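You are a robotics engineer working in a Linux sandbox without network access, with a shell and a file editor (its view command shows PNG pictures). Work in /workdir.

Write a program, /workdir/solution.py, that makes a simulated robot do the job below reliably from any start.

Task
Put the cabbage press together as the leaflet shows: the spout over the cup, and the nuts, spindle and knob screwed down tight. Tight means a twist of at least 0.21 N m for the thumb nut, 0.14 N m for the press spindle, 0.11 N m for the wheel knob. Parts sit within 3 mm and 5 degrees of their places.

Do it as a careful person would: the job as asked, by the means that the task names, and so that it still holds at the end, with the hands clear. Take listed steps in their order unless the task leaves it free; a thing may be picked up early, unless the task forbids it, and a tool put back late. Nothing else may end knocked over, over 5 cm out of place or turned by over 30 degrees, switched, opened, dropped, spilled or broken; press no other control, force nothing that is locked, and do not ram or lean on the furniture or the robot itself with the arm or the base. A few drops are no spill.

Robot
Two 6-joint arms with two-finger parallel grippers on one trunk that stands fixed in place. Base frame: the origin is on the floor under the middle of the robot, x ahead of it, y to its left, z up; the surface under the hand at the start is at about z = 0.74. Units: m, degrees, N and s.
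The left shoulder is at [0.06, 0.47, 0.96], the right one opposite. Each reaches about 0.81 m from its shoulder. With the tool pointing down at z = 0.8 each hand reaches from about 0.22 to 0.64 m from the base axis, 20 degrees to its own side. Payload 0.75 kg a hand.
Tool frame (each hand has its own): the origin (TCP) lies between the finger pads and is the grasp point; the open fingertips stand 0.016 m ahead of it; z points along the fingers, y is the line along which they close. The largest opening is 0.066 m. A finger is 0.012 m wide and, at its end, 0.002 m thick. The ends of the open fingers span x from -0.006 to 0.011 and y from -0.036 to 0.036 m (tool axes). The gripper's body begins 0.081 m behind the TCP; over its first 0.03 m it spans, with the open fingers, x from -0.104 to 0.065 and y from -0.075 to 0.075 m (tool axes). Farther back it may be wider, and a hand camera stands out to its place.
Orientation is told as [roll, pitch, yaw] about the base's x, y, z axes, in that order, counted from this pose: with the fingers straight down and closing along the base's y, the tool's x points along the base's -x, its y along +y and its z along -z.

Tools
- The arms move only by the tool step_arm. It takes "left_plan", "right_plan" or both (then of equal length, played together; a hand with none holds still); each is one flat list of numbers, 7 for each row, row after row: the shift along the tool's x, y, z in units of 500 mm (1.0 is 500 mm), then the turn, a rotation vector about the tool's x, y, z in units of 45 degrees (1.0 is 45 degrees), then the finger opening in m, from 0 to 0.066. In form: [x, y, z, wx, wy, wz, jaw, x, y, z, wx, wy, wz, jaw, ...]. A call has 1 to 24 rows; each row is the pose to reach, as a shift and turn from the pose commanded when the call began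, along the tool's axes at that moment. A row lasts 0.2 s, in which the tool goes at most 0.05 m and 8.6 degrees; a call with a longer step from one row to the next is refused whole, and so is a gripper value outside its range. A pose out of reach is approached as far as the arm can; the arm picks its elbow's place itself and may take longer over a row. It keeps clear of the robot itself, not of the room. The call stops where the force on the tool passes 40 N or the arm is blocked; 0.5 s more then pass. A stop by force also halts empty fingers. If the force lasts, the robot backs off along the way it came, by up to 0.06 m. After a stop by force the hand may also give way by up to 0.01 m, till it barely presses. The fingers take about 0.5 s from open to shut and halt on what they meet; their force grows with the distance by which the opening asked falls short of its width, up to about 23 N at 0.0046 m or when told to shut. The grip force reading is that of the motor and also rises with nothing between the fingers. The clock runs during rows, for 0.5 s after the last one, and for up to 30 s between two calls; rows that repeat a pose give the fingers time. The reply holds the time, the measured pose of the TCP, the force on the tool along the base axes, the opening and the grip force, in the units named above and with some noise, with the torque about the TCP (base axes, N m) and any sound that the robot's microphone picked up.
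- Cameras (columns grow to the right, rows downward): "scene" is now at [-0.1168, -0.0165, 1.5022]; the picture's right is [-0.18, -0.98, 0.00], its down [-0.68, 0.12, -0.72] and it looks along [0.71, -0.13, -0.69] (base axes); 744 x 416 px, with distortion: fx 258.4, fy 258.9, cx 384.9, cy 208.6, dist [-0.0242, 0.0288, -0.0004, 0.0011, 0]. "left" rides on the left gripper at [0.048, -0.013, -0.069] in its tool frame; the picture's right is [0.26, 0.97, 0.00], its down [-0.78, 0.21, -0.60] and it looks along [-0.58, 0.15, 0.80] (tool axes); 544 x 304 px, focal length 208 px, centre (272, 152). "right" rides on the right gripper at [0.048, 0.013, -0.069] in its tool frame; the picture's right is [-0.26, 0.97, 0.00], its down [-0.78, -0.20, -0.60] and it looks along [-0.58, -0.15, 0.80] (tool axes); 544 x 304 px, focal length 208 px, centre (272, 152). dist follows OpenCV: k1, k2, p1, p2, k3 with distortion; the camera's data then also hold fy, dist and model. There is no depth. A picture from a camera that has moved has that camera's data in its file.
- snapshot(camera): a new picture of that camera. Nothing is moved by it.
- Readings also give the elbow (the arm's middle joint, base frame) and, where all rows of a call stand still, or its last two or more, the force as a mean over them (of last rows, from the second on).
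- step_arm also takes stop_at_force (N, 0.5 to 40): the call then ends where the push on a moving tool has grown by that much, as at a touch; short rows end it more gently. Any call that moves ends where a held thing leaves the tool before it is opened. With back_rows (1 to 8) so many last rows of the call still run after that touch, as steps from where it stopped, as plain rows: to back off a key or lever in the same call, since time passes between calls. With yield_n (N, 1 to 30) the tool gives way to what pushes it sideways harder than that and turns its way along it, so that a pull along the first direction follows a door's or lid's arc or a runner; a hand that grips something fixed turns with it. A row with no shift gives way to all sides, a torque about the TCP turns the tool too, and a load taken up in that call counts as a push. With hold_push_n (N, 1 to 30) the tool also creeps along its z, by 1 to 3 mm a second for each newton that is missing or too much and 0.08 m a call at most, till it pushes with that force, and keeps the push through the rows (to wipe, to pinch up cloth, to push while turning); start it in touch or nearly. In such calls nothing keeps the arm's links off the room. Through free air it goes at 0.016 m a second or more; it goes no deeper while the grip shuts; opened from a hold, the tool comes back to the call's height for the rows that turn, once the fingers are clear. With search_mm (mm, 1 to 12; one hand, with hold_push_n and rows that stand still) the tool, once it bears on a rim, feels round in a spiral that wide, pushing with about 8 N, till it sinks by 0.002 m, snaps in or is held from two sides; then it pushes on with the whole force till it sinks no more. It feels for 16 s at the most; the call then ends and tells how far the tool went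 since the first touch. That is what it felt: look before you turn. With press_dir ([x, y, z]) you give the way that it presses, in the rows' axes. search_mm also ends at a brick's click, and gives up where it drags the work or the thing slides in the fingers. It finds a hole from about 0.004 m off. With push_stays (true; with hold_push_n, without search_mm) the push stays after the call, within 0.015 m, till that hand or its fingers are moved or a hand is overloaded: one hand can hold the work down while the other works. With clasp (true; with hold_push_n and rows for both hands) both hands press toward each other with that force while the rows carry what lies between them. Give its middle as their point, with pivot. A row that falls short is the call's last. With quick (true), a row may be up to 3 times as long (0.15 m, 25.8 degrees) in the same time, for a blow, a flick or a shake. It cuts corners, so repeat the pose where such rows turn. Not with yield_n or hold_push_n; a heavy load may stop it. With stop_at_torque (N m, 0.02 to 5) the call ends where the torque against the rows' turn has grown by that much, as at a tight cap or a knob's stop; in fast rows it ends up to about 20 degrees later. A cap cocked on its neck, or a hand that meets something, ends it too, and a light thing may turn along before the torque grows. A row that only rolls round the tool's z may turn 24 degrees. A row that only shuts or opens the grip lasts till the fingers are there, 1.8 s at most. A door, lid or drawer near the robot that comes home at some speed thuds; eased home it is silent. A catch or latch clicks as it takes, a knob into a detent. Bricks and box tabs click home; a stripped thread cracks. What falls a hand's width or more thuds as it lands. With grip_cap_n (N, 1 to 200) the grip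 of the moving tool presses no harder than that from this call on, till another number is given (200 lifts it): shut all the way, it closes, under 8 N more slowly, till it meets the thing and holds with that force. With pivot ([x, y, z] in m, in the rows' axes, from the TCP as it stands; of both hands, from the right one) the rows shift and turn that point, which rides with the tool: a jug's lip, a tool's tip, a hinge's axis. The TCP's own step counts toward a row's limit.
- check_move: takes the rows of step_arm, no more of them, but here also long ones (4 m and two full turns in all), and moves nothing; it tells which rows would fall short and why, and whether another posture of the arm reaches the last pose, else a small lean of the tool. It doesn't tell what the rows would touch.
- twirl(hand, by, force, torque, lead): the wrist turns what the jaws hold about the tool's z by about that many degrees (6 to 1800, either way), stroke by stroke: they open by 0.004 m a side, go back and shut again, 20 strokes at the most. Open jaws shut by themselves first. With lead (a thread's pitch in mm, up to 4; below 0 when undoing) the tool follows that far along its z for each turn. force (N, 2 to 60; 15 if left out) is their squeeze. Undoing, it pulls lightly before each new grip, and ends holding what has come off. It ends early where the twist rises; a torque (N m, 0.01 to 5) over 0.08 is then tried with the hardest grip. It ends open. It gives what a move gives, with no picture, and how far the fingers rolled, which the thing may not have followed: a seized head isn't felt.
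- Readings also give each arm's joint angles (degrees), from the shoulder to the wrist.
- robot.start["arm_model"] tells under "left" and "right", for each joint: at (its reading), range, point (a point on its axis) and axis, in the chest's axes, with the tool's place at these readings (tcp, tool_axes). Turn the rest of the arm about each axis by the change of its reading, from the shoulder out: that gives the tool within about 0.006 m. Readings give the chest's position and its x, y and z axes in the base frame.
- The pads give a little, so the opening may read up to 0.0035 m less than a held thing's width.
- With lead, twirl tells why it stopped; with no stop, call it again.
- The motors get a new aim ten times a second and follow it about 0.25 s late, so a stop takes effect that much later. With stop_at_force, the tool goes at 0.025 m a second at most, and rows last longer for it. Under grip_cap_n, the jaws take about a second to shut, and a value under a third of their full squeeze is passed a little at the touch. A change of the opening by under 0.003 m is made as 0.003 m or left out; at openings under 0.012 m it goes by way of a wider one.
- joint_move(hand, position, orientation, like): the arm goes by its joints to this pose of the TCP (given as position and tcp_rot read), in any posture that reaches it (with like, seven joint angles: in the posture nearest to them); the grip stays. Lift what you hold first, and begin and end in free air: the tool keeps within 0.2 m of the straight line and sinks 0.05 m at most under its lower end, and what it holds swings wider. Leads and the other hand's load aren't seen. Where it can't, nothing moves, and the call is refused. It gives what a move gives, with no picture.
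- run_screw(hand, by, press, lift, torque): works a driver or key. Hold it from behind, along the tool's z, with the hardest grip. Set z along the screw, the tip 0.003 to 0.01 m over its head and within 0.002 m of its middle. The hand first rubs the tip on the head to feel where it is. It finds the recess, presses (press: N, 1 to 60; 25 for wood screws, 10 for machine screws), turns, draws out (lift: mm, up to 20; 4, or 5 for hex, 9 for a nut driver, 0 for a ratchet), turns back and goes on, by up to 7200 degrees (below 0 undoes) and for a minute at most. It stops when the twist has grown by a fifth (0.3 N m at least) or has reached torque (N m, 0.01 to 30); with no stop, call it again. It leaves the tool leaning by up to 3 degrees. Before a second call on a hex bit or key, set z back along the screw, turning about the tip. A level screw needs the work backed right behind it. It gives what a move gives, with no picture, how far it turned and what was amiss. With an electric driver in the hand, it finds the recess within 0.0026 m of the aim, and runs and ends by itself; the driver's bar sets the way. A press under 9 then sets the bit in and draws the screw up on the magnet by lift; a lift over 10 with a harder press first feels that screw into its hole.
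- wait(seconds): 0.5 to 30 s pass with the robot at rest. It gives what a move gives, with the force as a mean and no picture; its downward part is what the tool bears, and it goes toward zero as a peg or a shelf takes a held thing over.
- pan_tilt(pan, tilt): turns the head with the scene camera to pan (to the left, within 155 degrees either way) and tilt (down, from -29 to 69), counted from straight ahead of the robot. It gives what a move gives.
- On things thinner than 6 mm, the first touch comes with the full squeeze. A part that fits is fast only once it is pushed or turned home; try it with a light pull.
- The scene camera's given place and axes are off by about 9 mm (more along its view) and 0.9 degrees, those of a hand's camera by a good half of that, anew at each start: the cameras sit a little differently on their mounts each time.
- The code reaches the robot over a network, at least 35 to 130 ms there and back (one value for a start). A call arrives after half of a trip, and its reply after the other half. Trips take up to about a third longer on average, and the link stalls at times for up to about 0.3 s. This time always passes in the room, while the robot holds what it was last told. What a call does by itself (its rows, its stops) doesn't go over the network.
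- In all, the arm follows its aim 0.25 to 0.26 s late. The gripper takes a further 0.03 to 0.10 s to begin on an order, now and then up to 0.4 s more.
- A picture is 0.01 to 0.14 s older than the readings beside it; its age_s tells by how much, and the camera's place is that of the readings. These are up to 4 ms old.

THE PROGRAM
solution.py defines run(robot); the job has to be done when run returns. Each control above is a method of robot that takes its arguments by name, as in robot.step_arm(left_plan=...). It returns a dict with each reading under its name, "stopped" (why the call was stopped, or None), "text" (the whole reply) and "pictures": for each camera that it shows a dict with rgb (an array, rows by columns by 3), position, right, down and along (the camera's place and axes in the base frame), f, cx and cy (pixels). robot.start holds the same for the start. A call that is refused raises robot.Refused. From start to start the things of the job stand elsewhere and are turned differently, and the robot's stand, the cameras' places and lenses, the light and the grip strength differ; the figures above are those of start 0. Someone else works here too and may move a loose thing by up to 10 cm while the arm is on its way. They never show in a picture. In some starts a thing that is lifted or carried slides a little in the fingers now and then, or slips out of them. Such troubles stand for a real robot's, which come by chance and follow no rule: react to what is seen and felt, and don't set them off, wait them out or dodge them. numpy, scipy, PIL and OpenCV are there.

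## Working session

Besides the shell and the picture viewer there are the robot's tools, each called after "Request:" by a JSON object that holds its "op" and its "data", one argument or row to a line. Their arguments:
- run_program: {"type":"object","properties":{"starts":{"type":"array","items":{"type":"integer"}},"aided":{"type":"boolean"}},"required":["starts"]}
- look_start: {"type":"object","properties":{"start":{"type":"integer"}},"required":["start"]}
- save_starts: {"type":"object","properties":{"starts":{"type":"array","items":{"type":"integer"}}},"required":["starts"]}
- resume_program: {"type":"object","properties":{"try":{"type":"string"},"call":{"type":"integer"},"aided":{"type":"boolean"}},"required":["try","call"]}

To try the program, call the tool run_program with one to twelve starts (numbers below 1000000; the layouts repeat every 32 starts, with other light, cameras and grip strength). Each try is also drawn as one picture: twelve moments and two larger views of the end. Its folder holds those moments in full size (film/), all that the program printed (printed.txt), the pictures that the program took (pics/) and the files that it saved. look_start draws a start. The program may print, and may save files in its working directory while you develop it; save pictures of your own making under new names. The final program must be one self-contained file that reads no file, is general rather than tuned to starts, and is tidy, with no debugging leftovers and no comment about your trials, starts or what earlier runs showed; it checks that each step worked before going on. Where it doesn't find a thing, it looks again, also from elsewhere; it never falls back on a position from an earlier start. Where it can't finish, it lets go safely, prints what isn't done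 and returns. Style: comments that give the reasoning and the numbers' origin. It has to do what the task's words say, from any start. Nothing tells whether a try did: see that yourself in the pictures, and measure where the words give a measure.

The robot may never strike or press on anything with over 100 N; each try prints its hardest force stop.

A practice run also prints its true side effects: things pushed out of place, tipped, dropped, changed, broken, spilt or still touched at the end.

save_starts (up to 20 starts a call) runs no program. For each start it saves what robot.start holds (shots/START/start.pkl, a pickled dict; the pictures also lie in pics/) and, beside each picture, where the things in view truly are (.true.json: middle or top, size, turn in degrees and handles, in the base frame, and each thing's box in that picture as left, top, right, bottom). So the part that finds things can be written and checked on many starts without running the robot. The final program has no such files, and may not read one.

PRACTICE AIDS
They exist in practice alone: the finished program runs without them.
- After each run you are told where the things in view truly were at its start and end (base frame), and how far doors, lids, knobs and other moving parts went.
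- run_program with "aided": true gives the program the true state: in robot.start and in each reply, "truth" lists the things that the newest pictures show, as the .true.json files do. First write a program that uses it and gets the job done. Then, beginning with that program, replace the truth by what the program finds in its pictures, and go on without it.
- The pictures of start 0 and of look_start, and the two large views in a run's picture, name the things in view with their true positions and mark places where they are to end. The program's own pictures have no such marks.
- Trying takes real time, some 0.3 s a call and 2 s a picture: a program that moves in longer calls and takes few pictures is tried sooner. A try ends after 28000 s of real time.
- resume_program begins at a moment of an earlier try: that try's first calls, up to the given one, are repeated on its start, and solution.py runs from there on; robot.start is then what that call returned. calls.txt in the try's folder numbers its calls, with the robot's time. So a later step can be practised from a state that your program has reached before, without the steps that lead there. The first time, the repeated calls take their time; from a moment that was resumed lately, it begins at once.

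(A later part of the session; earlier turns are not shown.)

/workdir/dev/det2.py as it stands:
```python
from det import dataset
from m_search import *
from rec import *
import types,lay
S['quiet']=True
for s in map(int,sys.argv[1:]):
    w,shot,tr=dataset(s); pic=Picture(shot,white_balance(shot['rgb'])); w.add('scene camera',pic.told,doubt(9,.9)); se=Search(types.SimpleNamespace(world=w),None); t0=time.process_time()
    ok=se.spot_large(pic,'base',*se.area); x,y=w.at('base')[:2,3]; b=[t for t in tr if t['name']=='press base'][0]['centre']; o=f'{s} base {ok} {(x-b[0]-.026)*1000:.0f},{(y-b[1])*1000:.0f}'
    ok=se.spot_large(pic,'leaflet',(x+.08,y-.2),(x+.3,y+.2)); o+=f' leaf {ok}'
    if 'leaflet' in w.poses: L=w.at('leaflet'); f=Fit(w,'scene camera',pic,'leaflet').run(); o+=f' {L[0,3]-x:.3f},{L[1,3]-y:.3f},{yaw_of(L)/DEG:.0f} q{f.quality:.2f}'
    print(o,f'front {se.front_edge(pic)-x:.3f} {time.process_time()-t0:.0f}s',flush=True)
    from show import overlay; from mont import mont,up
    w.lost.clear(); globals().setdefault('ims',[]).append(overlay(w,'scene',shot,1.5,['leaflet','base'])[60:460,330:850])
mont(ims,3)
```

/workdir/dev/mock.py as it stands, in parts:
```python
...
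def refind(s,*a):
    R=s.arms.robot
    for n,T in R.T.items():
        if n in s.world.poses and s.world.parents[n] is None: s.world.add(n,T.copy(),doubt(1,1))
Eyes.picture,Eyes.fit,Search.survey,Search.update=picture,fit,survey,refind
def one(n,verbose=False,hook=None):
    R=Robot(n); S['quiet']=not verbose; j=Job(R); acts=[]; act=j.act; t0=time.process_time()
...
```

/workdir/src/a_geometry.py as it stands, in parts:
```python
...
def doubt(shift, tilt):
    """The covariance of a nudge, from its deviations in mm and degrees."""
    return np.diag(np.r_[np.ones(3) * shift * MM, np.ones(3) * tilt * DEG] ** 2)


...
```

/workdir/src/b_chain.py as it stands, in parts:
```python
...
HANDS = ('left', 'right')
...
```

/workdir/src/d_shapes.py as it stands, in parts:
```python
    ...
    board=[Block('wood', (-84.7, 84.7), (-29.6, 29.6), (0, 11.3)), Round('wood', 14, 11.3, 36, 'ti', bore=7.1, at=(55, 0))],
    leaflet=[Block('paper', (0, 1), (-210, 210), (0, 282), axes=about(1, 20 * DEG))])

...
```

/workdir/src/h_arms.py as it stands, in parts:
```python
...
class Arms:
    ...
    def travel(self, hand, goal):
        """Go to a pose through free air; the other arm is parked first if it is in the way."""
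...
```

```bash
cd /workdir; sed -i "s/(0, 282), axes=about(1, 20 \* DEG)/(0, 305), axes=about(1, 30 * DEG)/" src/d_shapes.py; cd dev; export OMP_NUM_THREADS=1 OPENBLAS_NUM_THREADS=1; python3 - <<'E'
p='mock.py'; s=open(p).read()
s=s.replace("""        if n in s.world.poses and s.world.parents[n] is None: s.world.add(n,T.copy(),doubt(1,1))""","""        if n in s.world.poses and s.world.parents[n] is None: s.world.add(n,T.copy(),doubt(1,1))
    for h in HANDS: s.arms.travel(h,PARK[h])
    s.world.lost.clear()""")
open(p,'w').write(s)
E
(python3 det2.py 96 99 103 106 111 117 & python3 mock.py 15; wait); python3 -m pyflakes ../src/*.py 2>/dev/null | grep -v "may be undefined\|import \*" | head
```

```text
96 base True -9,-3 leaf True 0.179,-0.060,-3 q0.78 front -0.263 4s
99 base True -5,5 leaf True 0.196,0.007,-1 q0.78 front -0.250 3s
103 base True -4,1 leaf True 0.167,0.027,2 q0.78 front -0.226 5s
106 base True -15,-3 leaf True 0.192,0.041,1 q0.83 front -0.251 4s
111 base True 17,23 leaf True 0.180,0.033,1 q0.86 front -0.267 4s
117 base True -13,-28 leaf True 0.096,0.064,3 q0.88 front -0.259 3s
left: [] None
15 cup:l0.2 pan:l0.2 bat:l0.0 plr:l0.6 >>(0.36,0.05) slt:r0.1 slt:r1.9 bem:r0.4 nut:l-0.0 nut:r0.1 spe:r2.6 whl:r0.5 knb:l0.1 >>(0.49,0.06) | done t=813 gap=0@t=233 cpu=33
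```

```bash
cd /workdir; ls; wc -l src/*.py; cat solution.py; ls runs | tail -8
```

```text
bak
crop.py
dev
geo.pkl
kin0.py
lst.py
mounts.pkl
pics
runs
shots
solution.py
src
start0
v
views.pkl
   214 src/a_geometry.py
    84 src/b_chain.py
   206 src/c_pictures.py
    88 src/d_shapes.py
   160 src/e_world.py
    68 src/f_sight.py
   138 src/g2_plans.py
   240 src/g3_bench.py
    64 src/g_room.py
   263 src/h_arms.py
    75 src/i_eyes.py
   198 src/j_skills.py
   113 src/k_screws.py
   236 src/m_search.py
   124 src/n_job.py
  2271 total
import sys; sys.path[:0]=['/workdir/dev','/workdir/src']
from rec import *
from n_job import *
def run(robot):
    try: Job(robot).run()
    except Trouble as t: print(t); note('TROUBLE',t)
053_start77
053_start79
054_start103
054_start106
054_start111
054_start117
054_start96
054_start99
```

```bash
cd /workdir; cat src/m_search.py src/n_job.py
```

```text
from k_screws import *

# ----------------------------------------------------------------------------
# Finding things. The scene camera sees the whole kit but only at 4 mm a pixel, so it gives leads;
# a part counts as found once a hand's camera has seen it from near.
# ----------------------------------------------------------------------------

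Lead = namedtuple('Lead', 'score name pose')
ON_BOARD = {'sleeve left': (-60, 0, 11.3), 'sleeve right': (-5, 0, 11.3), 'spindle': (55, 0, 1)}     # pegs and socket, in mm
DETAIL = dict(board=1, pan=3, wheel=2)   # from this solid on, a shape tells its yaw: socket, spout, spokes
# Large things first: what they cover is then ruled out for the small ones.
SEARCH_ORDER = ('board', 'basket', 'pan', 'beam', 'plunger', 'wheel', 'sleeve left', 'sleeve right',
                'cup', 'knob', 'spindle', 'nut left', 'nut right')
CELL = 0.1                               # within a square this wide a part looks the same but for a shift


def rests(kind):
    """The poses at the origin in which a part may lie, as far as they look different."""
    yaws = dict(base=range(-30, 31, 10), leaflet=range(-12, 13, 4), beam=range(0, 180, 10), board=range(0, 360, 10),
                spindle=range(0, 360, 20), sleeve=range(0, 180, 10)).get(kind, [0])
    rest = dict(spindle=pose((-0.047, 0, TABLE + 0.01), about(1, 85 * DEG)),
                sleeve=pose((-0.06, 0, TABLE + 0.01), ALONG_X)).get(kind, standing(0, 0))
    return [pose(axes=about(2, yaw * DEG)) @ rest for yaw in yaws]


def middle_of(name, T):
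    return carry(T, MIDDLE[kind_of(name)])


def squares(low, high):
    return [(x, y, 0) for x in np.arange(low[0], high[0], CELL) + CELL / 2 for y in np.arange(low[1], high[1], CELL) + CELL / 2]


class Search:
    def __init__(self, arms, eyes):
        self.arms, self.eyes, self.world = arms, eyes, arms.world
        self.area = (0.25, -0.3), (0.75, 0.4)            # at first, all that both arms might reach

    def scan(self, camera, picture, name, spots, width=CELL, poses=None):
        """Where the picture looks most like a part, within squares round some spots: leads, the best first."""
        world, kind, eye = self.world, kind_of(name), self.world.at(camera + ' camera')
        poses, leads = rests(kind) if poses is None else poses, []
        fingers = world.solids(camera) if camera in HANDS else ()
        for spot in spots:
            # Edges are blurred by as much as the steps between the trial poses move them.
            pixel = size(eye[:3, 3] - spot - TABLE * EZ) / picture.focal[0]
            blur = 2 ** int(np.clip(np.rint(np.log2((7 if BOUND[kind] > 0.08 and len(poses) > 1 else 3.5) * MM / pixel)), 0, 2))
            steps = np.arange(-width / 2, width / 2, pixel * (0.8 * blur + 0.4))
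            shifts = np.stack(np.meshgrid(steps, steps, 0), -1).reshape(-1, 3)
            for T in (shifted(T, spot) for T in poses):
                edges = Edges(picture, eye, world.solids(name, T), fingers, 3 * blur)
                if len(edges) >= 8:
                    at = edges.at + np.einsum('eij,tj->tei', edges.motion(eye, T[:3, 3])[..., :3], shifts)
                    colours = edges.colours(at) ** 0.7
                    likely = np.argsort(-colours)[:len(shifts) if len(poses) == 1 else 80]
                    scores = colours[likely] * edges.support(at[likely], blur) * min(1, len(edges) / 15)
                    leads += [Lead(scores[k], name, shifted(T, shifts[likely[k]])) for k in np.argsort(-scores)[:10]]
        distinct = []
        for lead in sorted(leads, key=lambda lead: -lead.score):
            if len(distinct) < 8 and all(np.abs(lead.pose - other.pose)[:3].max(0) @ (0, 0, 0.02, 1) > 0.02
                                         or lead.pose[:3, 0] @ other.pose[:3, 0] < 0 for other in distinct):
                distinct.append(lead)
        return [lead for lead in distinct if lead.score > 0.1 and self.vacant(lead)]

    def vacant(self, lead):
        """Whether the lead is still wanted, and no other thing is known to fill its place."""
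        room = Room(self.world, None, standing_parts(self.world, lead.name), floor=False)
        return lead.name in self.world.lost and room.gaps(np.r_[middle_of(lead.name, lead.pose), 0][None]) > -1 * MM

    def shown(self, camera, picture, name, T):
        """The share of a part at that pose that is in the picture and not hidden by other things."""
        eye, skin = self.world.at(camera + ' camera'), SKIN[kind_of(name)]
        points = carry(T, skin[::1 + len(skin) // 60, :3])
        depth = first_hits(self.world.scenery(camera + ' camera', name), eye[:3, 3], unit(points - eye[:3, 3]))[0]
        free = depth > np.linalg.norm(points - eye[:3, 3], axis=1) - 0.012
        return np.mean(free & picture.inside(picture.pixels(carry(inverse(eye), points))))

    def spun(self, camera, picture, name, T):
        """A round part's pose with the yaw at which its spout or spokes show best."""
        def support(T):
            solids, first = self.world.solids(name, T), DETAIL[name]
            edges = Edges(picture, self.world.at(camera + ' camera'), solids[first:], solids[:first], 2)
            return edges.support(edges.at, 1) * len(edges) / (len(edges) + 8) if len(edges) else 0
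        return max((T @ pose(axes=about(2, yaw * DEG)) for yaw in np.arange(0, 360 if name == 'pan' else 120, 2)), key=support)

    def prove(self, camera, picture, name, poses):
        """Fit a part from each of these poses; if the best fit is good, the part is found there."""
        world, kind, trials = self.world, kind_of(name), []

        def fit_from(T):
            askew = name == 'spindle' and lean_of(T) > 20 * DEG          # it may rock, or lie on another part
            world.add(name, T, doubt(np.array([4, 4, 3 if askew else 0.3]), np.array([7, 7, 7] if askew else [0.2, 0.2, 4])))
            return Fit(world, camera + ' camera', picture, name).run()

        for T in poses:
            fit = fit_from(T)
            if fit.count and kind in ('pan', 'wheel'):
                fit = fit_from(self.spun(camera, picture, name, fit.result()))
            if fit.count:
                trials.append((min(fit.quality, 0.1 + fit.detail(DETAIL.get(kind, 0))), fit))
                note(f'        prove {name}: q={fit.quality:.2f} d={trials[-1][0]:.2f} c={fit.colours():.2f} n={fit.count}', fit.result()[:3, 3], round(yaw_of(fit.result()) / DEG))  #dev
        worth, fit = max(trials, key=lambda trial: trial[0], default=(0, None))
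        if worth < 0.5 or fit.colours() < 0.15:
            return False
        fit_from(fit.expected)
        fit.absorb()
        world.lost.discard(name)
        return True

    def leads(self, camera, picture, name):
        """The best leads to a part in one picture; a part that belongs on the board is looked for there first."""
        world, eye = self.world, inverse(self.world.at(camera + ' camera'))
        spots = [spot for spot in squares(*self.area) if picture.inside(picture.pixels(carry(eye, spot + TABLE * EZ)), -15)]
        leads = [] if 'sleeve' in name and 'board' in world.lost else self.scan(camera, picture, name, spots)
        if name == 'sleeve left' or name == 'sleeve right':
            leads += self.scan(camera, picture, name, spots, poses=[standing(0, 0)])
        return sorted(leads, key=lambda lead: -lead.score)[:3 if 'nut' in name else 2]

    def follow(self, camera, picture, lead):
        """Search the picture closely round a lead."""
        upright = lean_of(lead.pose) < 20 * DEG and lead.name in ON_BOARD
        spot = middle_of(lead.name, lead.pose) if lead.name in ON_BOARD else lead.pose[:3, 3]
        near = self.scan(camera, picture, lead.name, [spot * [1, 1, 0]], 0.04, [standing(0, 0)] if upright else None)
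        return self.prove(camera, picture, lead.name, [lead.pose for lead in near[:3]])

    def check_board(self, camera, picture):
        """Look for lost parts on the board's pegs and in its socket."""
        world = self.world
        for name in [name for name in SEARCH_ORDER if name in world.lost and name in ON_BOARD and 'board' not in world.lost]:
            for other in [name] if name == 'spindle' else [name, 'sleeve left', 'sleeve right']:
                lead = Lead(1, name, world.at('board') @ pose(np.multiply(ON_BOARD[other], MM)))
                if self.vacant(lead) and self.shown(camera, picture, name, lead.pose) > 0.6:
                    self.prove(camera, picture, name, [lead.pose])

    def visit(self, point, varied):
        """A near picture of a point, by the hand that gets there best: (hand, picture), or None."""
        for hand in sorted(HANDS, key=lambda hand: range_to(hand, point)):
            slant, heading = (self.world.random.uniform(10, 40), self.world.random.uniform(-np.pi, np.pi)) if varied else (15, None)
            if self.eyes.face(hand, point, 0.26, slant * DEG, heading):
                picture = self.eyes.picture(hand)
                for name in standing_parts(self.world, 'leaflet'):
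                    self.eyes.fit(hand, picture, name)
                return hand, picture
        return None

    def find(self, overview):
        """Find all lost parts: by the leads, and when those run out by looking over the table square by square."""
        world, (low, high) = self.world, self.area
        leads = [lead for name in SEARCH_ORDER if name in world.lost for lead in self.leads('scene', overview, name)[:3]]
        rounds = [np.array((x, y, TABLE)) for _ in range(2) for x in np.linspace(low[0] + 0.08, high[0] - 0.06, 3)
                  for y in np.linspace(low[1] + 0.08, high[1] - 0.08, 5)]
        looks = 0
        while world.lost:
            leads = [lead for lead in leads if self.vacant(lead)]
            note('LEADS', [(lead.name, round(lead.score, 2), *lead.pose[:2, 3].round(2).tolist()) for lead in leads], world.lost)  #dev
            if not leads and not rounds or looks > 80:
                raise Trouble('not found: the ' + ', the '.join(sorted(world.lost)))
            target, looks = leads.pop(0) if leads else None, looks + 1
            view = self.visit(middle_of(target.name, target.pose) if target else rounds.pop(0), varied=looks > 12)
            if view is None:
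                continue
            for lead in ([target] if target else []) + leads:
                if self.vacant(lead) and (lead is target or self.shown(*view, lead.name, lead.pose) > 0.9):
                    self.follow(*view, lead)
            self.check_board(*view)
            for name in SEARCH_ORDER:
                if name in world.lost and not any(lead.name == name for lead in leads):
                    leads += [lead for lead in self.leads(*view, name) if lead.score > 0.25 and not (
                        target and target.name == name and size(middle_of(name, lead.pose) - middle_of(name, target.pose)) < 0.02)]

    def overview(self):
        """The scene camera's picture, with both arms out of its way."""
        for hand in HANDS:
            self.arms.travel(hand, PARK[hand])
        return self.eyes.picture('scene')

    def spot_large(self, overview, name, low, high):
        """Find a thing that is large enough for the scene camera alone."""
        self.world.lost.add(name)
        return self.prove('scene', overview, name, [lead.pose for lead in self.scan('scene', overview, name, squares(low, high))[:3]])

    def calibrate(self, hand):
        """Views of the base from all round tell an arm's joint offsets and its camera's mount."""
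        middle, seen = self.world.at('base')[:3, 3] + 0.05 * EZ, 0
        for far, slant, aside in ((0.33, 35, 0), (0.27, 45, -45), (0.27, 45, 45), (0.22, 25, 0), (0.25, 60, 0)):
            if self.eyes.face(hand, middle, far, slant * DEG, heading_to(hand, middle) + aside * DEG):
                seen += 'base' in self.eyes.look(hand, 'base', *[hand] * (far > 0.26))
        if seen < 3:
            raise Trouble(f'the {hand} camera does not find the base')

    def front_edge(self, overview):
        """The x of the table's near edge, or of what hides it: the first line across that is an edge nearly all along."""
        base, eye = self.world.at('base')[:3, 3], inverse(self.world.at('scene camera'))
        xs, ys = np.arange(base[0] - 0.125, 0.15, -2 * MM), base[1] + np.linspace(-0.3, 0.3, 60)
        colours = overview.sample(overview.pixels(carry(eye, np.stack(np.meshgrid(xs, ys, TABLE, indexing='ij'), -1)[:, :, 0])))
        steps = np.percentile(np.linalg.norm(colours[3:] - colours[:-3], axis=-1) / (colours[:-3].mean(-1) + 0.1), 30, axis=1)
        return xs[np.argmax(np.r_[steps, np.inf] > 0.2) + 2]

    def survey(self):
        """Find the whole kit; returns the x of the table's near edge."""
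        world, arms = self.world, self.arms
        world.lost.update(SEARCH_ORDER)
        for hand in HANDS:
            arms.glide(hand, shifted(world.at(hand), max(PARK[hand][2, 3] - world.at(hand)[2, 3], 0.01) * EZ), 0.03, free=True)
        for pan, tilt in ((0, 50), (-10, 45), (10, 55)):
            arms.call('pan_tilt', pan=pan, tilt=tilt)
            overview = self.overview()
            world.add('scene camera', overview.told, doubt(9, 0.9))
            if self.spot_large(overview, 'base', *self.area):
                break
        else:
            raise Trouble('not found: the base')
        x, y = world.at('base')[:2, 3]
        if not self.spot_large(overview, 'leaflet', (x + 0.08, y - 0.2), (x + 0.3, y + 0.2)):
            world.forget('leaflet')
        for hand in HANDS:
            self.calibrate(hand)
        front = self.front_edge(overview)
        self.area = (front, y - 0.42), (world.at('leaflet')[0, 3] if 'leaflet' in world.poses else x + 0.25, y + 0.47)
        self.find(overview)
        for kind in ('nut', 'sleeve'):
            if world.at(kind + ' left')[1, 3] < world.at(kind + ' right')[1, 3]:
                world.swap(kind + ' left', kind + ' right')
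        note_survey(world, front)  #dev
        return front

    def update(self):
        """After a trouble: see where the press stands, and find what is no longer where it was."""
        world, overview = self.world, self.overview()
        x, y = world.at('base')[:2, 3]
        if not self.eyes.fit('scene', overview, 'base') and not self.spot_large(overview, 'base', (x - 0.15, y - 0.15), (x + 0.15, y + 0.15)):
            raise Trouble('not found: the base')
        for name in standing_parts(world, 'base', 'leaflet'):
            if world.parents[name] is None and self.eyes.fit('scene', overview, name) is False and self.shown('scene', overview, name, world.at(name)) > 0.8:
                world.lost.add(name)
        self.find(overview)
from m_search import *

# ----------------------------------------------------------------------------
# The job.
# ----------------------------------------------------------------------------

WATCHED = ('sleeve', 'beam', 'spindle')  # the hand that holds these cannot see their guides well
PATIENCE = 4                             # troubles in a row before the job is given up


class Job:
    def __init__(self, robot):
        self.robot, self.world = robot, World(robot.start)
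        self.arms = Arms(robot, self.world)
        self.eyes = Eyes(self.arms)
        self.search, self.bench = Search(self.arms, self.eyes), None
        self.todo, self.loose = list(SEATS), None        # loose: a screw that is on but not yet tight
        self.troubles, self.shaken = 0, False

    def seated(self, name):
        """Whether a part sits on its seat within what the task allows; a screw may be anywhere on its thread."""
        T, seat = inverse(self.world.at('base')) @ self.world.at(name), SEATS[name]
        off, length = T[:3, 3] / MM - seat.place, THREADS.get(kind_of(name), Thread(0, 0, 0)).length
        turned = min(abs(wrap(yaw_of(T) - yaw * DEG)) for yaw in seat.yaws) if seat.yaws else 0
        note('   SEATED?', name, off.round(1), round(lean_of(T) / DEG, 1), round(turned / DEG, 1))  #dev
        return size(off[:2]) < 2.7 and -3 - length < off[2] < 3 and lean_of(T) < 4.5 * DEG and turned < 4 * DEG

    def inspect(self, name, cameras=()):
        """Whether the part is seen to sit right: by the cameras as they stand, else from two more sides."""
        seen = [name in self.eyes.look_at_press(camera, name) for camera in cameras]
        for hand in sorted(HANDS, key=lambda hand: range_to(hand, self.world.at(name)[:3, 3])):
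            if any(seen) and self.seated(name):
                break
            if self.eyes.face(hand, middle_of(name, self.world.at(name)), 0.2, 35 * DEG):
                seen.append(name in self.eyes.look_at_press(hand, name))
        truth_of(kind_of(name))  #dev
        if not any(seen):
            self.world.drop(name)
        return any(seen) and self.seated(name)

    def accept(self, name):
        """The part is in: from now on it goes with the press."""
        world = self.world
        world.attach(name, 'base')
        seat = pose(carry(world.at('base'), np.multiply(SEATS[name].place, MM)), about(2, yaw_of(world.at(name))))
        ways = [0, 1, 3, 4] + [2] * (kind_of(name) not in THREADS)
        world.assume(name, 'base', seat, np.eye(6)[ways], np.array([0.7 * MM, 0.7 * MM, 0.5 * MM, 0.5 * DEG, 0.5 * DEG])[ways])
        self.todo.remove(name)
        self.loose, self.troubles = name if kind_of(name) in THREADS else None, 0

    def rise(self, name):
        """How far a part must go straight up to come free."""
        T = inverse(self.world.at('base')) @ self.world.at(name)
        on_guide = size(T[:2, 3] / MM - SEATS[name].place[:2]) < 15
        return max(LIFT, on_guide * ((SEATS[name].place[2] + SEATS[name].entry) * MM + HOVER - T[2, 3]))

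    def act(self, action):
        what, name, how = action
        note('ACTION', what, name, (how.hand, round(how.cost, 1), how.goal[:3, 3], 'tilt', round(np.degrees(np.arccos(-(how.goal @ how.grip)[2, 2])))) if what != 'slide' else how[0][:3, 3], 't', S['t'])  #dev
        if what == 'slide':
            return slide(self.arms, self.eyes, *how)
        carrying = Carrying(self.arms, self.eyes, name, how.hand)
        carrying.take(how, self.rise(name))
        if what == 'relay':
            self.bench.relays[name] += 1
            return carrying.lay_down(Stop(self.world, name, how.goal))
        carrying.build_in(watched=kind_of(name) in WATCHED or self.troubles > 0)
        if not self.inspect(name, carrying.cameras):
            raise Trouble(f'the {name} does not sit right')
        self.accept(name)

    def away(self):
        return size((self.world.at('base') - self.bench.home)[:2, 3]) > NEAR_HOME + 5 * MM

    def clear_hand(self, hand):
        """Lay down what the hand holds; else open it and draw it back."""
        world, arms, name = self.world, self.arms, self.world.held(hand)
        arms.relax(hand)
        if name:
            carrying = Carrying(arms, self.eyes, name, hand)
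            carrying.check(arms.glide(hand, shifted(world.at(hand), self.rise(name) * EZ)), 'lifting')
            self.eyes.look(hand, name)
            carrying.lay_down(self.bench.aside_stop(name, [world.at('base'), self.bench.home]))
        elif world.at(hand)[2, 3] < PARK[hand][2, 3] - 0.05:
            if arms.jaw[hand] == 0:
                arms.grip(hand, world.opening[hand] + AIR)
            arms.glide(hand, backed_off(world.at(hand), 0.06))

    def regroup(self):
        """After a trouble: free the hands and see how things lie."""
        for hand in sorted(HANDS, key=lambda hand: bool(self.world.held(hand))):
            self.clear_hand(hand)
        self.search.update()
        if self.loose and not self.inspect(self.loose):
            self.world.attach(self.loose, None)
            self.todo, self.loose = [self.loose] + self.todo, None

    def step(self):
        if self.bench is None:
            self.bench = Bench(self.world, self.search.survey())
        elif self.shaken:
            self.regroup()
        elif self.loose:
            Screwing(self.arms, self.eyes, self.loose).run()
            self.loose, self.troubles = None, 0
        else:
            action = self.bench.next_action(self.todo) if self.todo else self.bench.way_home()
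            if action is None:
                raise Trouble(f'no way was found to bring the {self.todo[0] if self.todo else "press"} to its place')
            self.act(action)
        self.shaken = False

    def run(self):
        while (self.todo or self.loose or self.shaken or self.away()) and self.troubles <= PATIENCE:
            checkpoint(self, f'{self.todo[:1]} {self.loose}')  #dev
            try:
                self.step()
            except (Trouble, self.robot.Refused) as trouble:
                print(f'Trouble: {trouble}.')
                note('TROUBLE', trouble); truth_of('')  #dev
                self.troubles, self.shaken = self.troubles + 1, True
        for hand in HANDS:
            self.arms.travel(hand, PARK[hand])
        print('left:', self.todo, self.loose)  #dev
```

Request:
{"op": "run_program", "data": {
  "starts": [128,129,130,131,134,135],
  "aided": true
}}

```text
start 128: the program ran to its end; ended at 1041 s after 697 calls; force stops 0; side effects: cp base was pushed out of place; picture: runs/055_start128/film.png
truly, at the start (base frame, m): juice cup middle [0.361, -0.075, 0.753], turned -97.0 degrees; juice pan middle [0.408, 0.359, 0.755], turned 159.0 degrees; slatted press basket middle [0.629, 0.366, 0.771], turned -71.0 degrees; press plunger middle [0.376, -0.202, 0.772], turned -165.0 degrees; column sleeve middle [0.653, -0.148, 0.812], turned -104.0 degrees; column sleeve middle [0.639, -0.201, 0.812], turned -104.0 degrees; cross beam middle [0.5, -0.238, 0.748], turned -69.0 degrees; hand wheel middle [0.366, -0.335, 0.747], turned 2.0 degrees; thumb nut middle [0.382, 0.149, 0.747], turned -89.0 degrees; thumb nut middle [0.388, 0.076, 0.747], turned 41.0 degrees; press spindle middle [0.635,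 -0.055, 0.756], turned -15.0 degrees; wheel knob middle [0.654, 0.228, 0.751], turned -4.0 degrees; press base middle [0.519, 0.01, 0.823], turned -90.0 degrees; peg board middle [0.638, -0.206, 0.758], turned -104.0 degrees
truly, at the end (base frame, m): juice cup middle [0.36, -0.073, 0.767], turned -81.0 degrees; juice pan middle [0.429, -0.07, 0.795], turned -89.0 degrees; slatted press basket middle [0.438, -0.069, 0.821], turned -127.0 degrees; press plunger middle [0.437, -0.068, 0.827], turned 138.0 degrees; column sleeve middle [0.434, 0.015, 0.814], turned -78.0 degrees; column sleeve middle [0.443, -0.155, 0.814], turned -100.0 degrees; cross beam middle [0.439, -0.07, 0.883], turned -87.0 degrees; hand wheel middle [0.366, -0.335, 0.747], turned 2.0 degrees; thumb nut middle [0.435, 0.015, 0.898], turned -63.0 degrees; thumb nut middle [0.443, -0.155, 0.898], turned 77.0 degrees; press spindle middle [0.628, -0.058, 0.754], turned -125.0 degrees; wheel knob middle [0.654, 0.228, 0.751], turned -4.0 degrees; blue pot lid middle [0.36, 0.605, 0.755], turned -90.0 degrees; purple pot lid middle [0.447, 0.555, 0.755], turned -90.0 degrees; yellow dip pot middle [0.535, 0.555, 0.762], turned -90.0 degrees; red pot lid middle [0.447, 0.64, 0.755], turned -90.0 degrees
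Trouble: no way was found to bring the spindle to its place.
Trouble: no way was found to bring the spindle to its place.
Trouble: no way was found to bring the spindle to its place.
Trouble: no way was found to bring the spindle to its place.
Trouble: no way was found to bring the spindle to its place.
left: ['spindle', 'wheel', 'knob'] None

start 129: the program ran to its end; ended at 723 s after 355 calls; force stops 0; side effects: cp base was pushed out of place; picture: runs/055_start129/film.png
truly, at the start (base frame, m): juice cup middle [0.327, 0.082, 0.753], turned 43.0 degrees; juice pan middle [0.359, 0.271, 0.755], turned 130.0 degrees; slatted press basket middle [0.534, 0.207, 0.771], turned -111.0 degrees; press plunger middle [0.314, -0.159, 0.772], turned -13.0 degrees; column sleeve middle [0.58, -0.162, 0.812], turned -107.0 degrees; column sleeve middle [0.564, -0.215, 0.812], turned -107.0 degrees; cross beam middle [0.441, -0.254, 0.748], turned -90.0 degrees; hand wheel middle [0.358, -0.292, 0.747], turned 90.0 degrees; thumb nut middle [0.261, -0.038, 0.747], turned 67.0 degrees; thumb nut middle [0.327, -0.053, 0.747], turned -167.0 degrees; press spindle middle [0.623, -0.173, 0.753], turned 24.0 degrees; wheel knob middle [0.471, 0.396, 0.751], turned -175.0 degrees; press base middle [0.469, 0.01, 0.823], turned -90.0 degrees; peg board middle [0.562, -0.219, 0.758], turned -107.0 degrees; press leaflet middle [0.761, 0.082, 0.873], turned -93.0 degrees
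truly, at the end (base frame, m): juice cup middle [0.341, -0.01, 0.767], turned 78.0 degrees; juice pan middle [0.408, -0.004, 0.795], turned -82.0 degrees; slatted press basket middle [0.418, -0.002, 0.821], turned -150.0 degrees; press plunger middle [0.42, -0.002, 0.827], turned 127.0 degrees; column sleeve middle [0.581, -0.162, 0.812], turned -107.0 degrees; column sleeve middle [0.424, -0.087, 0.814], turned -69.0 degrees; cross beam middle [0.441, -0.254, 0.748], turned -90.0 degrees; hand wheel middle [0.358, -0.292, 0.747], turned 90.0 degrees; thumb nut middle [0.261, -0.038, 0.747], turned 67.0 degrees; thumb nut middle [0.285, -0.232, 0.747], turned 89.0 degrees; press spindle middle [0.623, -0.173, 0.753], turned 24.0 degrees; wheel knob middle [0.471, 0.396, 0.751], turned -175.0 degrees; purple pot lid middle [0.397, 0.555, 0.755], turned -90.0 degrees; blue pot lid middle [0.31, 0.605, 0.755], turned -90.0 degrees; yellow dip pot middle [0.485, 0.555, 0.762], turned -90.0 degrees; red pot lid middle [0.397, 0.64, 0.755], turned -90.0 degrees
Trouble: the grip on the sleeve left is 0 mm wide.
Trouble: no way was found to bring the sleeve left to its place.
Trouble: no way was found to bring the sleeve left to its place.
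Trouble: no way was found to bring the sleeve left to its place.
Trouble: no way was found to bring the sleeve left to its place.
left: ['sleeve left', 'beam', 'nut left', 'nut right', 'spindle', 'wheel', 'knob'] None

start 130: the program ran to its end; ended at 1201 s after 726 calls; force stops 3, the hardest at 40 N; side effects: cp base was pushed out of place; picture: runs/055_start130/film.png
truly, at the start (base frame, m): juice cup middle [0.323, 0.076, 0.753], turned 69.0 degrees; juice pan middle [0.383, 0.302, 0.755], turned -107.0 degrees; slatted press basket middle [0.436, 0.493, 0.771], turned 7.0 degrees; press plunger middle [0.302, -0.123, 0.772], turned 69.0 degrees; column sleeve middle [0.533, -0.114, 0.812], turned -84.0 degrees; column sleeve middle [0.539, -0.168, 0.812], turned -84.0 degrees; cross beam middle [0.467, -0.201, 0.748], turned -89.0 degrees; hand wheel middle [0.347, -0.295, 0.747], turned 163.0 degrees; thumb nut middle [0.396, -0.146, 0.747], turned -96.0 degrees; thumb nut middle [0.307, -0.014, 0.747], turned 118.0 degrees; press spindle middle [0.599, -0.207, 0.753], turned -100.0 degrees; wheel knob middle [0.302, 0.176, 0.751], turned 77.0 degrees; press base middle [0.469, 0.06, 0.823], turned -90.0 degrees; peg board middle [0.54, -0.173, 0.758], turned -84.0 degrees; press leaflet middle [0.731, 0.083, 0.873], turned -79.0 degrees
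truly, at the end (base frame, m): juice cup middle [0.286, -0.017, 0.767], turned 81.0 degrees; juice pan middle [0.354, -0.019, 0.795], turned -91.0 degrees; slatted press basket middle [0.364, -0.018, 0.821], turned -125.0 degrees; press plunger middle [0.366, -0.017, 0.827], turned 114.0 degrees; column sleeve middle [0.365, 0.066, 0.814], turned -24.0 degrees; column sleeve middle [0.363, -0.104, 0.814], turned -76.0 degrees; cross beam middle [0.364, -0.018, 0.883], turned -90.0 degrees; hand wheel middle [0.347, -0.295, 0.747], turned 163.0 degrees; thumb nut middle [0.364, 0.066, 0.898], turned 134.0 degrees; thumb nut middle [0.363, -0.104, 0.898], turned -100.0 degrees; press spindle middle [0.599, -0.207, 0.753], turned -100.0 degrees; wheel knob middle [0.302, 0.176, 0.751], turned 77.0 degrees; purple pot lid middle [0.397, 0.605, 0.755], turned -90.0 degrees; blue pot lid middle [0.31, 0.655, 0.755], turned -90.0 degrees; yellow dip pot middle [0.485, 0.605, 0.762], turned -90.0 degrees; red dip pot middle [0.57, 0.52, 0.762], turned -90.0 degrees
Trouble: the nut right is not where it was.
Trouble: the sleeve left lies badly in the hand.
Trouble: the nut left is not where it was.
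Trouble: the grip on the nut left is 37 mm wide.
Trouble: the grip on the nut left is 37 mm wide.
Trouble: the press is not where it was.
Trouble: the press is not where it was.
Trouble: sliding the press: stopped in row 9 (left hand): the force on the tool passed its limit at 40 N (the readings are from after the stop); the commanded pose is now the measured one.
Trouble: sliding the press: stopped in row 8 (left hand): the force on the tool passed its limit at 40 N (the readings are from after the stop); the commanded pose is now the measured one.
Trouble: sliding the press: stopped in row 8 (left hand): the force on the tool passed its limit at 40 N (the readings are from after the stop); the commanded pose is now the measured one.
left: ['spindle', 'wheel', 'knob'] None

start 131: the program ran to its end; ended at 1471 s after 869 calls; force stops 7, the hardest at 40 N; side effects: cp base was pushed out of place; picture: runs/055_start131/film.png
truly, at the start (base frame, m): juice cup middle [0.369, 0.115, 0.753], turned 48.0 degrees; juice pan middle [0.4, 0.262, 0.755], turned 3.0 degrees; slatted press basket middle [0.602, 0.343, 0.771], turned -138.0 degrees; press plunger middle [0.395, -0.165, 0.772], turned -167.0 degrees; column sleeve middle [0.657, -0.132, 0.812], turned -92.0 degrees; column sleeve middle [0.656, -0.187, 0.812], turned -92.0 degrees; cross beam middle [0.568, -0.247, 0.748], turned -98.0 degrees; hand wheel middle [0.412, -0.302, 0.747], turned -90.0 degrees; thumb nut middle [0.539, 0.171, 0.747], turned -154.0 degrees; thumb nut middle [0.364, 0.023, 0.747], turned -172.0 degrees; press spindle middle [0.674, -0.355, 0.754], turned 29.0 degrees; wheel knob middle [0.42, 0.424, 0.751], turned -162.0 degrees; press base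 middle [0.519, 0.01, 0.823], turned -90.0 degrees; peg board middle [0.656, -0.192, 0.758], turned -92.0 degrees
truly, at the end (base frame, m): juice cup middle [0.334, -0.076, 0.767], turned -43.0 degrees; juice pan middle [0.402, -0.08, 0.795], turned -90.0 degrees; slatted press basket middle [0.412, -0.08, 0.821], turned 131.0 degrees; press plunger middle [0.413, -0.079, 0.827], turned 55.0 degrees; column sleeve middle [0.416, 0.005, 0.814], turned -55.0 degrees; column sleeve middle [0.408, -0.165, 0.814], turned 20.0 degrees; cross beam middle [0.412, -0.08, 0.883], turned -93.0 degrees; hand wheel middle [0.412, -0.08, 0.924], turned -139.0 degrees; thumb nut middle [0.415, 0.005, 0.898], turned 136.0 degrees; thumb nut middle [0.408, -0.165, 0.898], turned -43.0 degrees; press spindle middle [0.412, -0.08, 0.902], turned 133.0 degrees; wheel knob middle [0.412, -0.08, 0.942], turned -75.0 degrees; blue pot lid middle [0.36, 0.605, 0.755], turned -90.0 degrees; purple pot lid middle [0.447, 0.555, 0.755], turned -90.0 degrees; yellow dip pot middle [0.535, 0.555, 0.762], turned -90.0 degrees; red pot lid middle [0.447, 0.64, 0.755], turned -90.0 degrees
Trouble: the cup is not where it was.
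Trouble: sliding the press: stopped in row 2 (right hand): the force on the tool passed its limit at 40 N (the readings are from after the stop); the commanded pose is now the measured one.
Trouble: sliding the press: stopped in row 6 (right hand): the force on the tool passed its limit at 40 N (the readings are from after the stop); the commanded pose is now the measured one.
Trouble: sliding the press: stopped in row 10 (right hand): the force on the tool passed its limit at 40 N (the readings are from after the stop); the commanded pose is now the measured one.
Trouble: sliding the press: stopped in row 6 (right hand): the force on the tool passed its limit at 40 N (the readings are from after the stop); the commanded pose is now the measured one.
Trouble: sliding the press: stopped in row 7 (right hand): the force on the tool passed its limit at 40 N (the readings are from after the stop); the commanded pose is now the measured one.
Trouble: sliding the press: stopped in row 5 (right hand): the force on the tool passed its limit at 40 N (the readings are from after the stop); the commanded pose is now the measured one.
left: [] None

start 134: the program ran to its end; ended at 901 s after 608 calls; force stops 1, the hardest at 40 N; side effects: cp base was pushed out of place; picture: runs/055_start134/film.png
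truly, at the start (base frame, m): juice cup middle [0.558, 0.266, 0.753], turned -135.0 degrees; juice pan middle [0.43, 0.257, 0.755], turned 6.0 degrees; slatted press basket middle [0.666, 0.41, 0.771], turned -131.0 degrees; press plunger middle [0.414, -0.148, 0.772], turned 75.0 degrees; column sleeve middle [0.704, -0.151, 0.812], turned -99.0 degrees; column sleeve middle [0.695, -0.205, 0.812], turned -99.0 degrees; cross beam middle [0.568, -0.178, 0.748], turned -95.0 degrees; hand wheel middle [0.41, -0.279, 0.747], turned 13.0 degrees; thumb nut middle [0.693, 0.152, 0.747], turned 89.0 degrees; thumb nut middle [0.506, -0.199, 0.747], turned -167.0 degrees; press spindle middle [0.478, -0.29, 0.753], turned -15.0 degrees; wheel knob middle [0.438, 0.486, 0.751], turned 110.0 degrees; press base middle [0.569, 0.06, 0.823], turned -90.0 degrees; peg board middle [0.695, -0.21, 0.758], turned -99.0 degrees
truly, at the end (base frame, m): juice cup middle [0.383, -0.081, 0.767], turned -158.0 degrees; juice pan middle [0.451, -0.089, 0.795], turned -91.0 degrees; slatted press basket middle [0.461, -0.088, 0.821], turned 107.0 degrees; press plunger middle [0.461, -0.086, 0.827], turned 126.0 degrees; column sleeve middle [0.469, -0.005, 0.814], turned -59.0 degrees; column sleeve middle [0.454, -0.174, 0.814], turned -27.0 degrees; cross beam middle [0.462, -0.089, 0.883], turned -95.0 degrees; hand wheel middle [0.41, -0.279, 0.747], turned 13.0 degrees; thumb nut middle [0.693, 0.152, 0.747], turned 89.0 degrees; thumb nut middle [0.469, -0.004, 0.898], turned 97.0 degrees; press spindle middle [0.478, -0.29, 0.753], turned -15.0 degrees; wheel knob middle [0.438, 0.486, 0.751], turned 110.0 degrees; blue pot lid middle [0.41, 0.655, 0.755], turned -90.0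 degrees; purple pot lid middle [0.497, 0.605, 0.755], turned -90.0 degrees
Trouble: the basket is not where it was.
Trouble: the beam does not go in.
Trouble: the nut right is not where it was.
Trouble: sliding the press: stopped in row 3 (right hand): the force on the tool passed its limit at 40 N (the readings are from after the stop); the commanded pose is now the measured one.
Trouble: the nut right is not where it was.
Trouble: the nut right is not where it was.
Trouble: the nut right is not where it was.
left: ['nut right', 'spindle', 'wheel', 'knob'] None

start 135: the program ran to its end; ended at 818 s after 506 calls; force stops 0; side effects: cp base was pushed out of place; cp spindle is still touched; picture: runs/055_start135/film.png
truly, at the start (base frame, m): juice cup middle [0.356, 0.289, 0.753], turned 63.0 degrees; juice pan middle [0.334, 0.474, 0.755], turned -17.0 degrees; slatted press basket middle [0.497, 0.325, 0.771], turned 174.0 degrees; press plunger middle [0.276, -0.071, 0.772], turned -90.0 degrees; column sleeve middle [0.506, -0.073, 0.812], turned -83.0 degrees; column sleeve middle [0.513, -0.127, 0.812], turned -83.0 degrees; cross beam middle [0.367, -0.142, 0.748], turned -93.0 degrees; hand wheel middle [0.269, -0.185, 0.747], turned -107.0 degrees; thumb nut middle [0.559, 0.132, 0.747], turned 41.0 degrees; thumb nut middle [0.244, 0.024, 0.747], turned -93.0 degrees; press spindle middle [0.593, -0.195, 0.753], turned 23.0 degrees; wheel knob middle [0.266, 0.34, 0.751], turned 47.0 degrees; press base middle [0.419, 0.11, 0.823], turned -90.0 degrees; peg board middle [0.514, -0.132, 0.758], turned -83.0 degrees; press leaflet middle [0.706, 0.134, 0.873], turned -90.0 degrees
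truly, at the end (base frame, m): juice cup middle [0.302, 0.056, 0.767], turned 44.0 degrees; juice pan middle [0.37, 0.049, 0.795], turned -90.0 degrees; slatted press basket middle [0.38, 0.05, 0.821], turned 71.0 degrees; press plunger middle [0.381, 0.051, 0.827], turned -63.0 degrees; column sleeve middle [0.384, 0.134, 0.814], turned -170.0 degrees; column sleeve middle [0.374, -0.035, 0.814], turned -104.0 degrees; cross beam middle [0.38, 0.05, 0.883], turned -94.0 degrees; hand wheel middle [0.269, -0.185, 0.747], turned -107.0 degrees; thumb nut middle [0.385, 0.134, 0.898], turned -44.0 degrees; thumb nut middle [0.244, 0.024, 0.747], turned -93.0 degrees; press spindle middle [0.275, -0.401, 1.058], turned -108.0 degrees; wheel knob middle [0.266, 0.34, 0.751], turned 47.0 degrees; purple pot lid middle [0.347, 0.655, 0.755], turned -90.0 degrees; red dip pot middle [0.52, 0.57, 0.762], turned -90.0 degrees; yellow dip pot middle [0.435, 0.655, 0.762], turned -90.0 degrees; blue pot lid middle [0.26, 0.705, 0.755], turned -90.0 degrees
Trouble: the nut right does not go in.
Trouble: the nut right lies badly in the hand.
Trouble: the nut right lies badly in the hand.
Trouble: the nut right lies badly in the hand.
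Trouble: the nut right lies badly in the hand.
left: ['nut right', 'spindle', 'wheel', 'knob'] None
```

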